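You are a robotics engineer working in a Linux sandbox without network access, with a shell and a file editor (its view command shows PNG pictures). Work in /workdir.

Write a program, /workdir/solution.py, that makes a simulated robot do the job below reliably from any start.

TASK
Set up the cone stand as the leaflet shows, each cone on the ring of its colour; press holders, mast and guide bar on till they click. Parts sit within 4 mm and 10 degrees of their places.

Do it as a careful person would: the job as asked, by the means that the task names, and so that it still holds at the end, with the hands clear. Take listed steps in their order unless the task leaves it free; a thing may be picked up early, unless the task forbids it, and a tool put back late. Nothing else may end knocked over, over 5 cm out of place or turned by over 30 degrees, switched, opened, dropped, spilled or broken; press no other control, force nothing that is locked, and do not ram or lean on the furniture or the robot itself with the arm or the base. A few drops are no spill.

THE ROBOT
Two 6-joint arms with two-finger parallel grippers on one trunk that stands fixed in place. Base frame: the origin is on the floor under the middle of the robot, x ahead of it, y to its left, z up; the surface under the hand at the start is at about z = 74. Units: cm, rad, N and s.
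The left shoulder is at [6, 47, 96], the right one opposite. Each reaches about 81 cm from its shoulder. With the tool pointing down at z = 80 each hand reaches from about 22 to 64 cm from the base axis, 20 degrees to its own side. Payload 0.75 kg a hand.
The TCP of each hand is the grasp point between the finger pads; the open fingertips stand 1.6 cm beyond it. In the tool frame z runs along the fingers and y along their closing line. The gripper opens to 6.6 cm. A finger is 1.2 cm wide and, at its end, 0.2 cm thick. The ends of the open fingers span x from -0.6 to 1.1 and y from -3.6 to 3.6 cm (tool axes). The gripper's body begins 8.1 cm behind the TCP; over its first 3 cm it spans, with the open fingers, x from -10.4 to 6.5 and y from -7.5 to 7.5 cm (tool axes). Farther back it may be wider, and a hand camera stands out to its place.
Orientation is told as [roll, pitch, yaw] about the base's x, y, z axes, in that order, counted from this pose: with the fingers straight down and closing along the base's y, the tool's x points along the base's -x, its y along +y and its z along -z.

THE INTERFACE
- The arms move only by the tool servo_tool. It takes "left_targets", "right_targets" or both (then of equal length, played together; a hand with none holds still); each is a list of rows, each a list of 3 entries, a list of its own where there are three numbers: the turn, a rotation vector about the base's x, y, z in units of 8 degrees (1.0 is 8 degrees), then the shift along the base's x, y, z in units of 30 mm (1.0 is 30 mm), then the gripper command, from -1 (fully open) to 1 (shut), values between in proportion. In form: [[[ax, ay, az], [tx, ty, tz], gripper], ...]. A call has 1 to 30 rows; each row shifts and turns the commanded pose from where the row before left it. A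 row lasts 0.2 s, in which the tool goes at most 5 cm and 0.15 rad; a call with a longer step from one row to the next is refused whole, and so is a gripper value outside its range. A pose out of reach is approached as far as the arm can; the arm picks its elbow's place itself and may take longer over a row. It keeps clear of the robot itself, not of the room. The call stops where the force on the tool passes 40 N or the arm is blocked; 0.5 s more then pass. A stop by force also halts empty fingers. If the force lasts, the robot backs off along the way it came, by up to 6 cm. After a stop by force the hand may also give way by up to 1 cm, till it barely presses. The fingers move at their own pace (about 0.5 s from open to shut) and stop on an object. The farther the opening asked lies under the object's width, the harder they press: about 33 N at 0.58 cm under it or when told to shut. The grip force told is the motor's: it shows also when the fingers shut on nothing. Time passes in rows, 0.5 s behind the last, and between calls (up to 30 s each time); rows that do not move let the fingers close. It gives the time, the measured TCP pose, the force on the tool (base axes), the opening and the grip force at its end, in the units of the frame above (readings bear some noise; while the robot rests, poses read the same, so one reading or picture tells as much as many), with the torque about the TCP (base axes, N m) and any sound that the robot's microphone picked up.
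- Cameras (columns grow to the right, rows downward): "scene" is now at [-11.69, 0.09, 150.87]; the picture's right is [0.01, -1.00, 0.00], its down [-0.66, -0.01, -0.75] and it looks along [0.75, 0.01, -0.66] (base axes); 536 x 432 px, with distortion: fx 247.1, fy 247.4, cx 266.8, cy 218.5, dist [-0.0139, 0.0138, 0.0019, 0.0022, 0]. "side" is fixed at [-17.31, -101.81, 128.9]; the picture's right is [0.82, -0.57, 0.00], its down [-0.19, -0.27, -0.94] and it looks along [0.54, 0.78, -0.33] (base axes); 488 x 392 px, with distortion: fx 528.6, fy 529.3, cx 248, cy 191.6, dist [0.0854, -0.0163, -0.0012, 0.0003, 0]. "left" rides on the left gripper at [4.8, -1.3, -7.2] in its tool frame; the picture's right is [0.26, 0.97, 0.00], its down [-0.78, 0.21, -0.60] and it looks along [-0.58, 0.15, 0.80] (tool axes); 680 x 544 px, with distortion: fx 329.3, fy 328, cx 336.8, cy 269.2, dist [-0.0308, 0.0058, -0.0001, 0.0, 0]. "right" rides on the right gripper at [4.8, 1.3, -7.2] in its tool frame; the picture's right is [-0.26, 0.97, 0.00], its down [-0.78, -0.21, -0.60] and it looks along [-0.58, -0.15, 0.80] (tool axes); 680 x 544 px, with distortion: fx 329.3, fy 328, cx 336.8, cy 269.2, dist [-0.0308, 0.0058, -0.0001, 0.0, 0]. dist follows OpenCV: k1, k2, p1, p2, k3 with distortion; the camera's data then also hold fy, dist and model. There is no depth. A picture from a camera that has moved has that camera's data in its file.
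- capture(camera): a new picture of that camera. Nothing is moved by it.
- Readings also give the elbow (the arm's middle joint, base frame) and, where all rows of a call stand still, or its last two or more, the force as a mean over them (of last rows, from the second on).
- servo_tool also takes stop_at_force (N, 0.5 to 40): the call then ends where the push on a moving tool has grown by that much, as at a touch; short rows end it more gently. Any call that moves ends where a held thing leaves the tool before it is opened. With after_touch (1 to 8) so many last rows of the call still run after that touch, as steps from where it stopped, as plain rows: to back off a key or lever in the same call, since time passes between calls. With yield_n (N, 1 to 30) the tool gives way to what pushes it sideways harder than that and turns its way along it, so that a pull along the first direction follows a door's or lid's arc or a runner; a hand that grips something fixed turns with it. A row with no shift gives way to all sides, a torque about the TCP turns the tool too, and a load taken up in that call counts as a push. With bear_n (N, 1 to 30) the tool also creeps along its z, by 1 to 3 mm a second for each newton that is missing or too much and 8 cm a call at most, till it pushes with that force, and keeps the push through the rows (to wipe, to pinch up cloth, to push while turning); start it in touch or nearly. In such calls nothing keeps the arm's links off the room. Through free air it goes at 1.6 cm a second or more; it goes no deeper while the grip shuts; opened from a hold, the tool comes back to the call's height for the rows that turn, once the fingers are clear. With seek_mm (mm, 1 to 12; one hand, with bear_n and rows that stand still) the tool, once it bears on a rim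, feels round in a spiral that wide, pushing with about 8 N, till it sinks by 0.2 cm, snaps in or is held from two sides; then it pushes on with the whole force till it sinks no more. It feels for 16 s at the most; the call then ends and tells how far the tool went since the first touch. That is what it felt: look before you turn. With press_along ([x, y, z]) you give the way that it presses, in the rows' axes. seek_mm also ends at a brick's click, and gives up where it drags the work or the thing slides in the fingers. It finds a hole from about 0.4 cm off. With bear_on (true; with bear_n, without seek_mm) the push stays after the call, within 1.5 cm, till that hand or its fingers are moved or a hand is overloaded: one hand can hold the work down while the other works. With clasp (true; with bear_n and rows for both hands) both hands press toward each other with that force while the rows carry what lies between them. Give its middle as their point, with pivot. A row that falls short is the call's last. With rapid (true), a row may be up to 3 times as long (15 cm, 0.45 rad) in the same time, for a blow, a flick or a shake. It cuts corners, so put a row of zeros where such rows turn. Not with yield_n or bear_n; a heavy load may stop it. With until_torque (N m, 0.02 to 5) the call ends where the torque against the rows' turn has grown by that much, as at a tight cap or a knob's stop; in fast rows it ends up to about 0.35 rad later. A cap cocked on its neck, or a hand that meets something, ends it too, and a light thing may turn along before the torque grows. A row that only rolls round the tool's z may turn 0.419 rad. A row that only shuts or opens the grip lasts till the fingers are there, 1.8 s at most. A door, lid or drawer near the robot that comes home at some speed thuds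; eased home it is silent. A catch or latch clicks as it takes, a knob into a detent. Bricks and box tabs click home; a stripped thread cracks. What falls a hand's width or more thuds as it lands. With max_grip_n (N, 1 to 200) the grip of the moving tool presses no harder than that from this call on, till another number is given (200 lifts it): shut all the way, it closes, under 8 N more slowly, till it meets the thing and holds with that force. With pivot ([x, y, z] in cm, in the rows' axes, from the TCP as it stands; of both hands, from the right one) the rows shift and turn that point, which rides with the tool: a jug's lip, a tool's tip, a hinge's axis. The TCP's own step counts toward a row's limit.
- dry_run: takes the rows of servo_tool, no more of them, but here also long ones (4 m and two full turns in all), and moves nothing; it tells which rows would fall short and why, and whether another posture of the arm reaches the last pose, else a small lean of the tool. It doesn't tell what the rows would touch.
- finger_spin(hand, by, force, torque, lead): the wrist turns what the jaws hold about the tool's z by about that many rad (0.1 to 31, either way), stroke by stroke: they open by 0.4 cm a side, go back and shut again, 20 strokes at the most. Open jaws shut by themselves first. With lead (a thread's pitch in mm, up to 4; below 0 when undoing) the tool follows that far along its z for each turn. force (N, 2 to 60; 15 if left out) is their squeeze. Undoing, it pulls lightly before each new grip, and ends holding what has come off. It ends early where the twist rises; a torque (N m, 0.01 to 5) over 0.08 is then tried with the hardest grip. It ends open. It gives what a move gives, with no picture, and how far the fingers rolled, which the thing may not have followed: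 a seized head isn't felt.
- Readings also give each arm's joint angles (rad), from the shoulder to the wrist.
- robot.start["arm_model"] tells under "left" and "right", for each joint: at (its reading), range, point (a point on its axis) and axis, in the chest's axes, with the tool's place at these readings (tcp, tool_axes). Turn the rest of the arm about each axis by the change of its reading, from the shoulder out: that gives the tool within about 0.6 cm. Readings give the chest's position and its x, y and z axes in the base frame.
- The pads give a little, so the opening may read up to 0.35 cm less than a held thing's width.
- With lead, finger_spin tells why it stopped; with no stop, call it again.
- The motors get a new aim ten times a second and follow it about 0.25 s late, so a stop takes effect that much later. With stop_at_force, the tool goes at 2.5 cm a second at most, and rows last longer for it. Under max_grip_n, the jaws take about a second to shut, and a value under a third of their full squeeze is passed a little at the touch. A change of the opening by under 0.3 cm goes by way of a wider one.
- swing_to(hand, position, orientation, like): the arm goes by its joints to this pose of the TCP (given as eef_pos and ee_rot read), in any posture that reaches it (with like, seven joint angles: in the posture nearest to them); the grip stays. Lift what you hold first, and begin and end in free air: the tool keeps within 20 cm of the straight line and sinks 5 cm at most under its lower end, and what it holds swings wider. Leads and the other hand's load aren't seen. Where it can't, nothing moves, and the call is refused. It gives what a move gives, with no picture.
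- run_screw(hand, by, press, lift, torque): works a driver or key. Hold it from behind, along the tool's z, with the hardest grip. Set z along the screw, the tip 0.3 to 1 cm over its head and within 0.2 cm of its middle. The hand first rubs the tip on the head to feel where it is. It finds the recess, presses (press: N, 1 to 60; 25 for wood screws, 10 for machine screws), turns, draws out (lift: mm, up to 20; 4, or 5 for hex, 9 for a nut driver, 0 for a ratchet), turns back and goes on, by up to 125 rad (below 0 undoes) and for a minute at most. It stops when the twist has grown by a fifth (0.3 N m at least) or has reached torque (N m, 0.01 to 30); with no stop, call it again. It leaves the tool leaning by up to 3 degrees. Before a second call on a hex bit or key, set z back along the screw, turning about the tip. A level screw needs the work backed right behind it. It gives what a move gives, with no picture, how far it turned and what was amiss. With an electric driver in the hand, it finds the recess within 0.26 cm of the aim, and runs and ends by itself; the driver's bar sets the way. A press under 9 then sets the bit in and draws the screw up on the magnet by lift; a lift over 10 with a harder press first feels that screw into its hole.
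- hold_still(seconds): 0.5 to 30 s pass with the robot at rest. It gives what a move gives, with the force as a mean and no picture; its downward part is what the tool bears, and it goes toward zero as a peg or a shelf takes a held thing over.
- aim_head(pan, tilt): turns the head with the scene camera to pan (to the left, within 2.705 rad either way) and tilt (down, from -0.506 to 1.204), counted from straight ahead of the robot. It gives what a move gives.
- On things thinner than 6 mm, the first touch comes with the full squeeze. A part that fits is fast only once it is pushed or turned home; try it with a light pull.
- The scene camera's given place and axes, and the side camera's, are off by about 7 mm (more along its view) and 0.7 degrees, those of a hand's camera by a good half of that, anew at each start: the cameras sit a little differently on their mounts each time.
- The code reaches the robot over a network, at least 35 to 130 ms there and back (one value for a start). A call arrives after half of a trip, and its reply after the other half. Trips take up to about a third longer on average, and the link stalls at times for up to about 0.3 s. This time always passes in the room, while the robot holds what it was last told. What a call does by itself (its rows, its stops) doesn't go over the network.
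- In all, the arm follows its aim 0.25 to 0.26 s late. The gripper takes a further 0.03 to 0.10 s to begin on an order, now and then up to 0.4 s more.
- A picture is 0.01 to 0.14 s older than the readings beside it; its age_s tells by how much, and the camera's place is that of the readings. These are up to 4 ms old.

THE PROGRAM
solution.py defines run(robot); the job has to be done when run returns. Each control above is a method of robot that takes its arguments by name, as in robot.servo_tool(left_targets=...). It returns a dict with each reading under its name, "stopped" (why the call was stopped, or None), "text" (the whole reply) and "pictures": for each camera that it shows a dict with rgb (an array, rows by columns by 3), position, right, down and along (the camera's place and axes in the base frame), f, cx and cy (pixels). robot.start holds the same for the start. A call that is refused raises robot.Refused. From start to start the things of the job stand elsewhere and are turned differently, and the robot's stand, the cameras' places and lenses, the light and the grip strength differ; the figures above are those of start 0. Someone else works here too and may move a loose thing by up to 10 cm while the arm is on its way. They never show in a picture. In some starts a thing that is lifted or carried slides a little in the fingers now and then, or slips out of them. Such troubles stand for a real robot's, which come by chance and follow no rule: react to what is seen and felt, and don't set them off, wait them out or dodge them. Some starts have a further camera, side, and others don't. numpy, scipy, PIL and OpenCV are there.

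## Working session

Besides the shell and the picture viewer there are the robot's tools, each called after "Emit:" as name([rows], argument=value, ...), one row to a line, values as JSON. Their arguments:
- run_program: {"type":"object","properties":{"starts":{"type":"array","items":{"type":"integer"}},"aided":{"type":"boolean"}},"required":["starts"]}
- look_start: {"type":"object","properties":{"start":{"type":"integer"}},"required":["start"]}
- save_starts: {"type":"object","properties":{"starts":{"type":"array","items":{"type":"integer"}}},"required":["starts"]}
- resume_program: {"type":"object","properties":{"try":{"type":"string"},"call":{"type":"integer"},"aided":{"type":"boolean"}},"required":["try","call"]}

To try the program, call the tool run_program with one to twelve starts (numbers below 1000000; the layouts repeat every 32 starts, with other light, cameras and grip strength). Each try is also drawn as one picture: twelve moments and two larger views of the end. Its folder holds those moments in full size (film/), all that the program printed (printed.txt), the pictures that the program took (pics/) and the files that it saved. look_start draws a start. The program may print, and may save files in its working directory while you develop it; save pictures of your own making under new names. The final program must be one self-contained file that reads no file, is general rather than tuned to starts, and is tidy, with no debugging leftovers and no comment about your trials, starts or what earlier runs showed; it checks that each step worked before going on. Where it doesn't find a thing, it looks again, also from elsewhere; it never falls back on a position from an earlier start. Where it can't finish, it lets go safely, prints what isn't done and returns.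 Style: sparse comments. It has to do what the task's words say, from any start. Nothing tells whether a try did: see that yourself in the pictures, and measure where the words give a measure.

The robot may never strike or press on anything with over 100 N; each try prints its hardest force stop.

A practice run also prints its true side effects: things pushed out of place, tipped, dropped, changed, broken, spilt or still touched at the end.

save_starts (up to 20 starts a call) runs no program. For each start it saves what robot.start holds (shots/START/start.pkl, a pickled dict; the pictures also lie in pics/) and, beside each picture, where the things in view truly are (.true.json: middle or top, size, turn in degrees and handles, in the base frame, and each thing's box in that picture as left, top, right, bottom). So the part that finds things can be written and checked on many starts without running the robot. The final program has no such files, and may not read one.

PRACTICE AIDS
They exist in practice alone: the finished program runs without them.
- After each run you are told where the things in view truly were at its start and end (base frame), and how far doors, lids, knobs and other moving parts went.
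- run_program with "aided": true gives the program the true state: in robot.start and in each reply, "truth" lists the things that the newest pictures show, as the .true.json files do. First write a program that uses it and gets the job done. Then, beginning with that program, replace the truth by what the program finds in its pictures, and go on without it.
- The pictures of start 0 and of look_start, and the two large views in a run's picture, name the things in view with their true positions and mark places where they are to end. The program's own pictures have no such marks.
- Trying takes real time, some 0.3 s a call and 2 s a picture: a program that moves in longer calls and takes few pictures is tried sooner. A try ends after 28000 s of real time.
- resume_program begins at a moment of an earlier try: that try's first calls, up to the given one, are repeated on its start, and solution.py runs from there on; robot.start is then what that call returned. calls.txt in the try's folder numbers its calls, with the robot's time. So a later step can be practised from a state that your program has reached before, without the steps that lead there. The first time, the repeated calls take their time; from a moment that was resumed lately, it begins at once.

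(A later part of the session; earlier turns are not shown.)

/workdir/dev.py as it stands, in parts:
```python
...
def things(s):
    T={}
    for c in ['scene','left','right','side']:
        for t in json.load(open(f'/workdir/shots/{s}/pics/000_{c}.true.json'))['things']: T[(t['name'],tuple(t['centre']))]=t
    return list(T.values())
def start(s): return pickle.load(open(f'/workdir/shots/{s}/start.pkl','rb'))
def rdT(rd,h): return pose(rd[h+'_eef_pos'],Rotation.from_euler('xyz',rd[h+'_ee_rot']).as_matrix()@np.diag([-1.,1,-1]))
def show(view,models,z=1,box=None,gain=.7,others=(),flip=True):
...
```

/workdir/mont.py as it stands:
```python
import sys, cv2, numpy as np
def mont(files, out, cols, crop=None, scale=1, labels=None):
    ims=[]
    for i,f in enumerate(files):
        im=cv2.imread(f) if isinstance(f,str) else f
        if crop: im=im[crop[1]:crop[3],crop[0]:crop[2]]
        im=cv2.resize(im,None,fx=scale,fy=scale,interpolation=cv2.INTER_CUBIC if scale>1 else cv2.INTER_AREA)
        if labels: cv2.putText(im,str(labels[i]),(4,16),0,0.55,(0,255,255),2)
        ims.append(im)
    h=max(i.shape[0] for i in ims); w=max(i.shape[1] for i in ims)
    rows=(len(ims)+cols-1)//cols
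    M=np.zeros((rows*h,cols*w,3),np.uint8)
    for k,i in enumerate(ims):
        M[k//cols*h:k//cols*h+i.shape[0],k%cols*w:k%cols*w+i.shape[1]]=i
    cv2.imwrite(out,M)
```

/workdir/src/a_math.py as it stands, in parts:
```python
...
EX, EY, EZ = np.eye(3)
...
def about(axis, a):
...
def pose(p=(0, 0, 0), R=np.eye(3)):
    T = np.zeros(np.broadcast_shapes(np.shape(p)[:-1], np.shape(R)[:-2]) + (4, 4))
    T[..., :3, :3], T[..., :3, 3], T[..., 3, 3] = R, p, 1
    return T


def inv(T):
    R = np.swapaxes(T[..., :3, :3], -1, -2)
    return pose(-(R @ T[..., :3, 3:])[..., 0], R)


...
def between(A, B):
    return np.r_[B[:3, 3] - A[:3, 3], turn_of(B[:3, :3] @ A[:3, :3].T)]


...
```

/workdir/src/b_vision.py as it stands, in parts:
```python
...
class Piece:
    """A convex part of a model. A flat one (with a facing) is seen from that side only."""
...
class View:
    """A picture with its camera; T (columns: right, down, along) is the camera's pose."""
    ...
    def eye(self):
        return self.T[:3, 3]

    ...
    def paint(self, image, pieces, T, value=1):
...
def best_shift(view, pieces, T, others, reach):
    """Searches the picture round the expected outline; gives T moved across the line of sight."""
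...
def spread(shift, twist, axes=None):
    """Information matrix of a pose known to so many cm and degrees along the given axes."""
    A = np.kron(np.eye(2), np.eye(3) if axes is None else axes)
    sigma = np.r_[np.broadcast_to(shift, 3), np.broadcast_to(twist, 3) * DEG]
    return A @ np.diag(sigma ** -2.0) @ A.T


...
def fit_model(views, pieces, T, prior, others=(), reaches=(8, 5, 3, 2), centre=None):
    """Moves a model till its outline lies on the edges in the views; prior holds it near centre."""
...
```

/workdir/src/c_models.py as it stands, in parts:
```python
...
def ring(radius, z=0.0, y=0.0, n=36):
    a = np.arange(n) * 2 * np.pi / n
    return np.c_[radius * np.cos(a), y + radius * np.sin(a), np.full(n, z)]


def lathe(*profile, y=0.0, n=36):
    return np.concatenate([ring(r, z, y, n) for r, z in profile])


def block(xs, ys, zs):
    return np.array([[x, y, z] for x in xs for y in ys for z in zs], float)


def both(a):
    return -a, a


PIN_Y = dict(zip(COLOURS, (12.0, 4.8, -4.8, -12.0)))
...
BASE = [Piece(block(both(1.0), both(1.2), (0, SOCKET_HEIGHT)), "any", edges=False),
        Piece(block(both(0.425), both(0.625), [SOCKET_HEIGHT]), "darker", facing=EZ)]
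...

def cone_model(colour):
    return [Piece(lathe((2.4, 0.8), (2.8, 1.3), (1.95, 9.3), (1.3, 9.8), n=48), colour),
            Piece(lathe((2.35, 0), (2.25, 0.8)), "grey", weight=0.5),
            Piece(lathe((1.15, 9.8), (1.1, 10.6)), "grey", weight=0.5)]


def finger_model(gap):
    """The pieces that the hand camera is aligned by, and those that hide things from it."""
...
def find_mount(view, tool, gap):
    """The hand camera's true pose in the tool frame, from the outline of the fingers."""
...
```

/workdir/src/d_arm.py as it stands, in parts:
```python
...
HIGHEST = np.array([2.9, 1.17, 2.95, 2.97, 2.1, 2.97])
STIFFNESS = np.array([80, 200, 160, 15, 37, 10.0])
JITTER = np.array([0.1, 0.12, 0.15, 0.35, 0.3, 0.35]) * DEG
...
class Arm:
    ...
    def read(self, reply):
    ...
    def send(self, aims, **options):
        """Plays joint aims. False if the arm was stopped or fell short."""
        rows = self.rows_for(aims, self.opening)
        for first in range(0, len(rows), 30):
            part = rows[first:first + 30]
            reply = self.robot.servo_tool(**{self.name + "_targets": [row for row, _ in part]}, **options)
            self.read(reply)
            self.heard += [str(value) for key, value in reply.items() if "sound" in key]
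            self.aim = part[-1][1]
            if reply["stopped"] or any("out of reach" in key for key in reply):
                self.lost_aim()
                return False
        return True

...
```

```bash
cd /workdir && head -12 runs/010_start0/printed.txt | cut -c1-330; grep -il click -r runs/008_start0/*.txt runs/010_start0/*.txt; head -5 runs/010_start0/calls.txt
```

```text
['stopped', 'text', 'clock', 'left_eef_pos', 'left_ee_rot', 'left_contact_force', 'left_torque', 'left_finger_gap', 'left_finger_force', 'left_joint angles', 'left_elbow', 'right_eef_pos', 'right_ee_rot', 'right_contact_force', 'right_torque', 'right_finger_gap', 'right_finger_force', 'right_joint angles', 'right_elbow', "left j
[ 0.  0. -5.] F [ 5.4  -3.1   6.2  -0.12 -0.24 -0.01] lag [ 0.01  0.88  0.58 -0.48  0.89  0.36] tau [ 0.23  5.07  4.55 -0.19  1.91  0.05] ([58.1, 12.5, 80.0], 1, 54.0) [58.0, 0.5, 78.3] None ['left_mean force', 'right_mean force']
[  0.   0. -10.] F [10.8  -6.6  11.5  -0.28 -0.23 -0.01] lag [-0.02  1.44  1.26 -0.53  1.58  0.12] tau [ 0.27  9.45  8.64 -0.52  3.53 -0.02] ([57.9, 12.5, 79.6], 1, 54.0) [58.0, 0.5, 78.3] None ['left_mean force', 'right_mean force', 'heard']
[  0.   0. -15.] F [13.2  -9.1  18.3  -0.29 -0.31 -0.06] lag [-0.09  2.36  1.79 -0.57  2.12  0.38] tau [-0.25 14.26 12.28 -0.73  4.78  0.05] ([57.9, 12.6, 79.6], 0, 55.0) [57.9, 0.6, 78.3] None ['left_mean force', 'right_mean force']
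[  0.   0. -20.] F [ 17.2  -10.7   23.5   -0.12  -0.31  -0.05] lag [-0.    3.25  2.45 -1.13  2.84  1.19] tau [ 0.29 18.06 15.46 -0.73  5.98  0.11] ([57.8, 12.6, 79.6], 0, 55.0) [57.9, 0.6, 78.3] None ['left_mean force', 'right_mean force']
[  5.   5. -20.] F [  8.7  -12.9   26.2   -0.41   0.08  -0.05] lag [-3.33  3.18  2.16 -1.48  1.89 -0.2 ] tau [-3.75 18.6  14.28 -1.52  4.74 -0.16] ([57.8, 12.6, 79.6], 0, 55.0) [57.9, 0.6, 78.3] None ['left_mean force', 'right_mean force']
[ -5.  -5. -20.] F [19.3  -4.3  23.3   0.   -0.63  0.01] lag [3.27 3.32 2.65 0.12 2.61 1.21] tau [ 4.37 17.88 15.07 -0.04  6.29  0.24] ([57.7, 12.6, 79.6], 0, 56.0) [57.8, 0.6, 78.3] None ['left_mean force', 'right_mean force']
[  0.   0. -20.] F [10.7  -5.9  26.6  -0.14 -0.11 -0.02] lag [ 0.11  3.26  2.35 -1.31  1.77  0.91] tau [ 0.58 18.51 13.76 -0.78  4.79  0.  ] ([57.7, 12.6, 79.6], 0, 56.0) [57.8, 0.6, 78.3] None ['left_mean force', 'right_mean force']
[  0.   0. -25.] F [ 15.5  -10.1   25.9   -0.2   -0.32   0.  ] lag [ 0.    4.15  2.84 -1.1   2.71  0.65] tau [ 0.07 19.28 15.77 -0.87  5.93  0.05] ([57.7, 12.6, 79.6], 0, 56.0) [57.8, 0.6, 78.3] None ['left_mean force', 'right_mean force']
[  0.   0. -30.] F [14.   -8.1  33.7  -0.46 -0.31  0.07] lag [ 0.12  4.97  2.98 -0.85  2.95 -0.39] tau [ 0.64 23.75 17.84 -1.15  6.4  -0.12] ([57.7, 12.6, 79.6], 0, 56.0) [57.8, 0.6, 78.3] None ['left_mean force', 'right_mean force']
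[  0.   0. -35.] F [-0.2   0.    1.    0.14  0.11 -0.03] lag [0. 0. 0. 0. 0. 0.] tau [-0.1   0.42  0.13  0.04 -0.1   0.04] ([57.7, 12.6, 79.6], 0, 56.0) [57.8, 0.6, 78.3] stopped in row 3 (left hand): the force on the tool passed its limit at 44 N (the readings are from after the stop); the commanded pose is now the measured one
[  0.   0. -15.] F [ 0.9   1.4  18.4   0.1   0.08 -0.06] lag [ 0.18  2.3   0.87 -0.24  0.82  0.01] tau [ 0.96 11.13  6.44 -0.19  1.73  0.06] ([57.7, 12.6, 79.6], 0, 56.0) [57.8, 0.6, 78.3] None ['left_mean force', 'right_mean force', 'stops so far']
1 3.2 s servo_tool
2 3.3 s capture
3 5.6 s servo_tool
4 5.7 s capture
5 8.7 s servo_tool
```

```bash
cd /workdir
python3 - <<'EOF'
s=open('src/d_arm.py').read()
s=s.replace("np.array([80, 200, 160, 15, 37, 10.0])","np.array([70, 250, 290, 40, 110, 20.0])")
s=s.replace('''            self.heard += [str(value) for key, value in reply.items() if "sound" in key]
''','''            self.heard += [str(reply["heard"])] if reply.get("heard") else []
''')
open('src/d_arm.py','w').write(s)
s=open('src/c_models.py').read()
s=s.replace('''def cone_model(''','''MAST_LENGTH, FOOT_LENGTH, TIP_LENGTH = 25.2, 2.2, 1.0
MAST = [Piece(block(both(0.4), both(0.6), (0, FOOT_LENGTH)), "dark"),
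        Piece(lathe((0.8, FOOT_LENGTH), (0.8, 3.7)), "dark"),
        Piece(lathe((0.5, 3.7), (0.5, MAST_LENGTH - TIP_LENGTH)), "any", weight=0.5),
        Piece(block(both(0.25), both(0.375), (MAST_LENGTH - TIP_LENGTH, MAST_LENGTH)), "any", weight=0.5)]

# The bar's frame lies at the mouth of its socket, with y along it.
BAR = [Piece(block(both(0.8), both(1.5), (0, 1.7)), "dark"),
       Piece(block(both(0.6), both(13), (0.9, 1.5)), "dark")]
BAR += [Piece(ring(0.5, z, y, 24), "lighter", "dark", facing) for y in PIN_Y.values() for z, facing in ((1.6, EZ), (0.8, -EZ))]


def cone_model(''')
open('src/c_models.py','w').write(s)
EOF
cat > t6.py <<'EOF'
from dev import *
L=pickle.load(open('runs/004_start0/log.pkl','rb')); B=pose([58,.5,77.5])
M={}
for h in ('left','right'):
    l=[l for l in L if l['cam']==h][0]; M[h],sup=find_mount(View(l['pic']),rdT(l['rd'],h),l['rd'][h+'_finger_gap'])
def view(i):
    l=L[i]; h=l['cam']; v=View(l['pic']); W=rdT(l['rd'],h); v.T=M[h]; v.paint(v.blocked,finger_model(l['rd'][h+'_finger_gap'])[1],np.eye(4)); v.blocked=cv2.dilate(v.blocked,np.ones((7,7)))
    v.T=W@M[h]; T=best_shift(v,BASE,B,(),70); f=fit_model([v],BASE,T,spread(2,4),reaches=(20,14,9,5,3,2,2),centre=B)
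    v.T=B@inv(f.T)@v.T; return v
if __name__=='__main__':
    V={i:view(i) for i in (3,4,5,6,12,13,14)}
    Tm=pose([47.5,13.2,76.6],about(0,np.pi/2)); Tb=pose([41.7,.5,75.5])
    fm=fit_model([V[i] for i in (3,5,6,12,13)],MAST,Tm,spread(.5,3)); print(between(Tm,fm.T),fm.support)
    fb=fit_model([V[i] for i in (3,5,6,12,14)],BAR,Tb,spread(.5,3)); print(between(Tb,fb.T),fb.support)
    ims=[show(V[i],[(MAST,fm.T),(BAR,fb.T)],4,(p,160,120),.55) for i,p in ((5,[47.5,11,76.6]),(6,[47.5,11,76.6]),(13,[47.5,-11,76.6]),(14,[41.7,.5,76.6]),(14,[41.7,-11,76.6]),(5,[41.7,.5,76.6]))]
    mont(ims,'v/a.png',3)
EOF
python3 t6.py
```

```text
[ 0.03 -0.03 -0.07 -0.    0.01 -0.  ] 0.8656987295825771
[ 0.    0.02  0.03  0.   -0.01  0.  ] 0.6713881019830028
```

View /workdir/v/a.png

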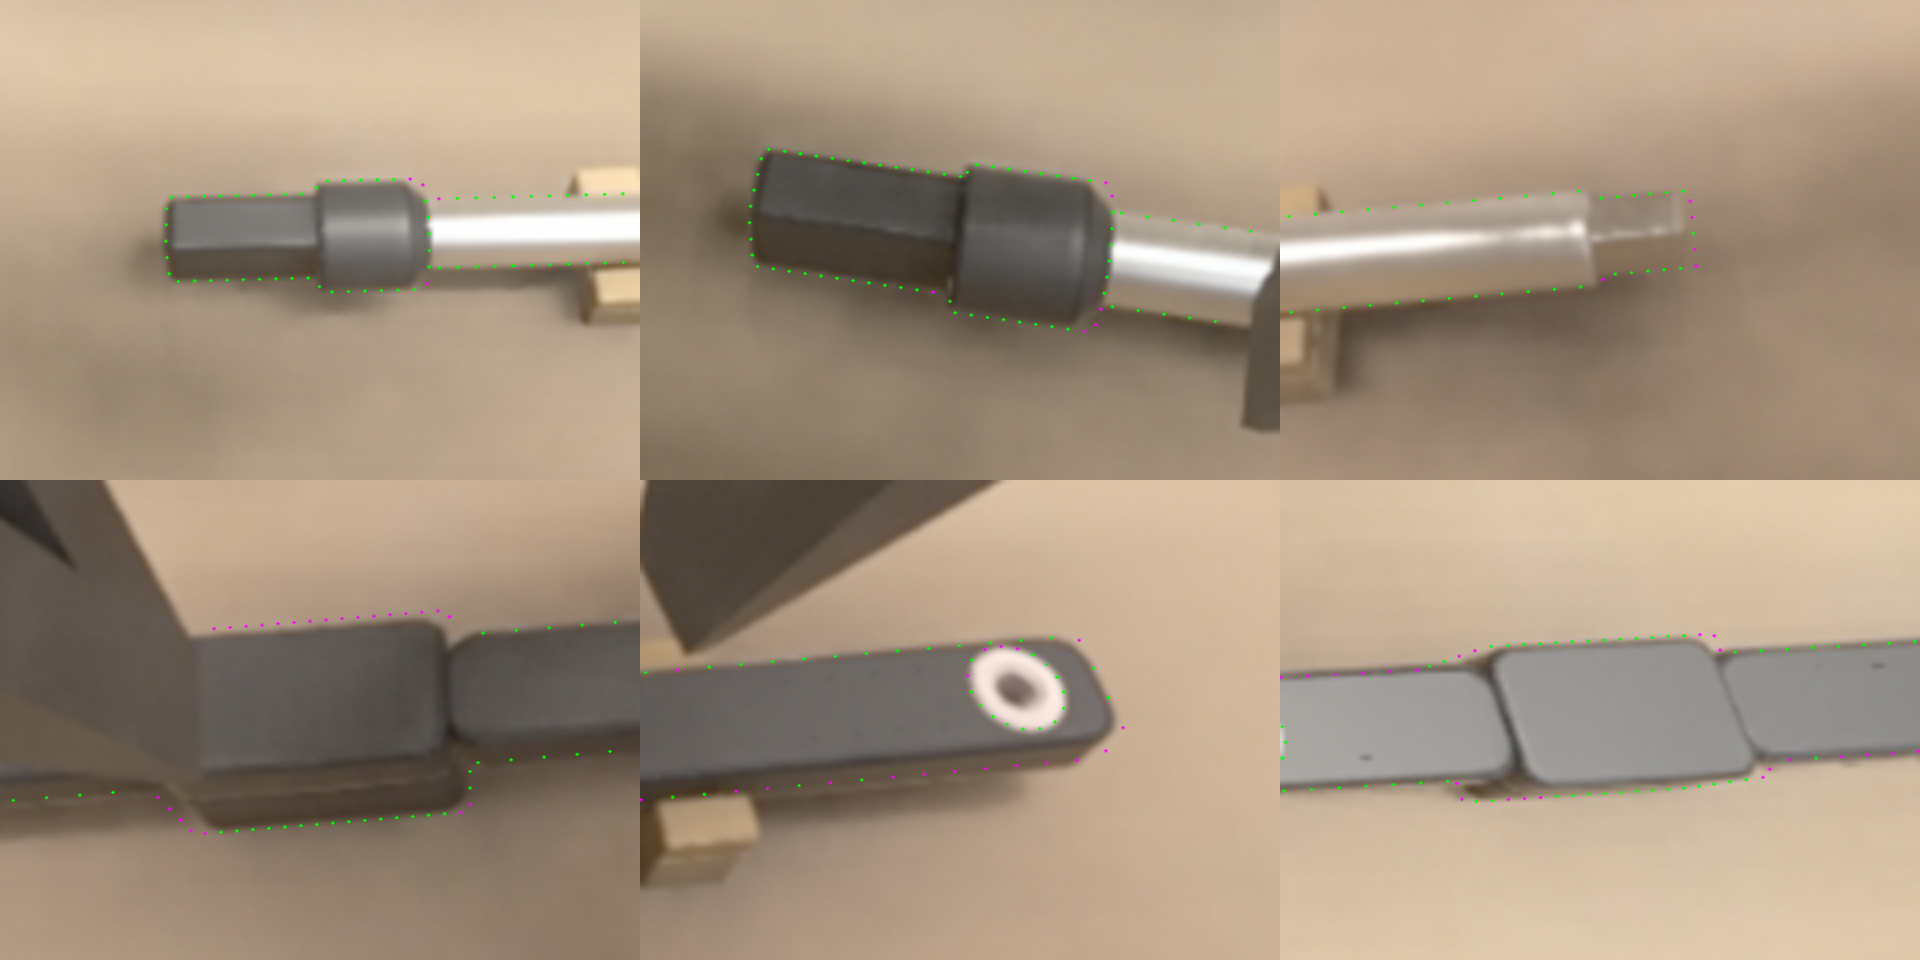

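```bash
cd /workdir && python3 -c "
from dev import *
for s in range(32):
    T=things(s); g=lambda n:[t for t in T if t['name']==n]
    B=g('stand base')[0]['centre']; b=g('guide bar')[0]; lf=g('cone stand leaflet')
    print(s,B[:2],'bar',np.array(b['centre'])-[B[0],B[1],0],b['yaw'],b['tilt'],'lying',[(round(t['centre'][0]),round(t['centre'][1])) for t in g('overlock cone') if t['tilt']>30],'tilted',[(round(t['centre'][0]),round(t['centre'][1])) for t in g('cone holder') if t['tilt']>3],'side' in start(s)['pictures'])
"
```

```text
0 [58.0, 0.5] bar [-16.3   0.   76.3] -90.0 0 lying [(41, 40)] tilted [(64, 33)] True
1 [43.0, -9.5] bar [-16.3   0.   76.3] -90.0 0 lying [(62, -35)] tilted [] True
2 [53.0, -4.5] bar [-19.2  -8.9  76.1] -72.0 0 lying [(70, -32), (30, -43)] tilted [] True
3 [48.0, 5.5] bar [-18.5   7.8  76.1] -88.0 0 lying [(45, -35), (62, -30)] tilted [] True
4 [53.0, -4.5] bar [-21.8  22.7  74.9] 86.0 0 lying [(72, 22)] tilted [] True
5 [48.0, 0.5] bar [-15.9  -4.6  76.4] -96.0 1 lying [(66, 28)] tilted [] True
6 [58.0, 0.5] bar [-11.8 -19.7  76.1] 0.0 0 lying [(58, 39)] tilted [(37, 32)] True
7 [53.0, 5.5] bar [-16.3   0.   76.3] -90.0 0 lying [(58, 46)] tilted [(30, 29)] True
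8 [53.0, 5.5] bar [-16.3   0.   76.3] -90.0 0 lying [(70, -19)] tilted [(30, 28), (31, 18), (31, -15)] True
9 [53.0, -9.5] bar [-18.2   1.1  76.1] -90.0 0 lying [(49, 30), (60, 31)] tilted [] True
10 [48.0, -9.5] bar [-16.3   0.   76.3] -90.0 0 lying [] tilted [] True
11 [58.0, -4.5] bar [-20.    2.   76.1] 78.0 0 lying [(62, -44)] tilted [(37, 28)] True
12 [53.0, -4.5] bar [-18.9   1.8  76.1] 90.0 0 lying [(59, -45)] tilted [(60, 28), (31, -31)] True
13 [53.0, 5.5] bar [-16.9   2.8  76.2] 84.0 2 lying [(71, -26)] tilted [(30, -13)] True
14 [58.0, 5.5] bar [-20.3   1.   76.1] -90.0 0 lying [] tilted [(38, 38), (36, -21)] True
15 [53.0, 0.5] bar [-21.6  -1.9  74.9] -86.0 4 lying [] tilted [(30, -28)] True
16 [53.0, 0.5] bar [-16.3   0.   76.3] -90.0 0 lying [(47, -40)] tilted [(30, 30)] True
17 [53.0, 0.5] bar [-21.6   3.8  75. ] 85.0 4 lying [] tilted [] True
18 [53.0, 5.5] bar [-16.3   0.   76.3] -90.0 0 lying [] tilted [(31, 7), (65, -21)] True
19 [53.0, 5.5] bar [-16.3   0.   76.3] -90.0 0 lying [] tilted [(30, 17), (64, -23), (30, -5)] True
20 [48.0, 0.5] bar [-19.1  10.3  76.1] -70.0 0 lying [(50, -39)] tilted [(33, 34)] True
21 [58.0, 0.5] bar [-16.3   0.   76.3] -90.0 0 lying [] tilted [(35, 9)] True
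22 [53.0, -4.5] bar [-16.3   0.   76.3] -90.0 0 lying [] tilted [(30, 24), (56, 28)] True
23 [53.0, 5.5] bar [-16.3   0.   76.3] -90.0 0 lying [] tilted [(31, 36), (49, 38), (30, 0), (39, -28)] True
24 [53.0, 5.5] bar [-16.3   0.   76.3] -90.0 0 lying [(70, 37), (53, -35)] tilted [(31, 24), (64, -25)] True
25 [53.0, 0.5] bar [-16.3   0.   76.3] -90.0 0 lying [] tilted [] True
26 [53.0, -4.5] bar [-22.8  14.6  74.9] -90.0 0 lying [] tilted [(31, -35)] True
27 [53.0, 5.5] bar [-16.3   0.   76.3] -90.0 0 lying [(70, -26), (51, -35)] tilted [] True
28 [53.0, 10.5] bar [-21.4   2.3  74.9] -90.0 0 lying [(70, -16)] tilted [] True
29 [53.0, 5.5] bar [-24.1   2.7  74.8] -85.0 180 lying [(71, -22), (48, -35), (60, 45)] tilted [] True
30 [53.0, 5.5] bar [-16.3   0.   76.3] -90.0 0 lying [] tilted [(30, 16), (30, -12)] True
31 [48.0, 5.5] bar [-16.3   0.   76.3] -90.0 0 lying [(43, -35), (68, 34)] tilted [(46, 39), (55, -27)] True
```

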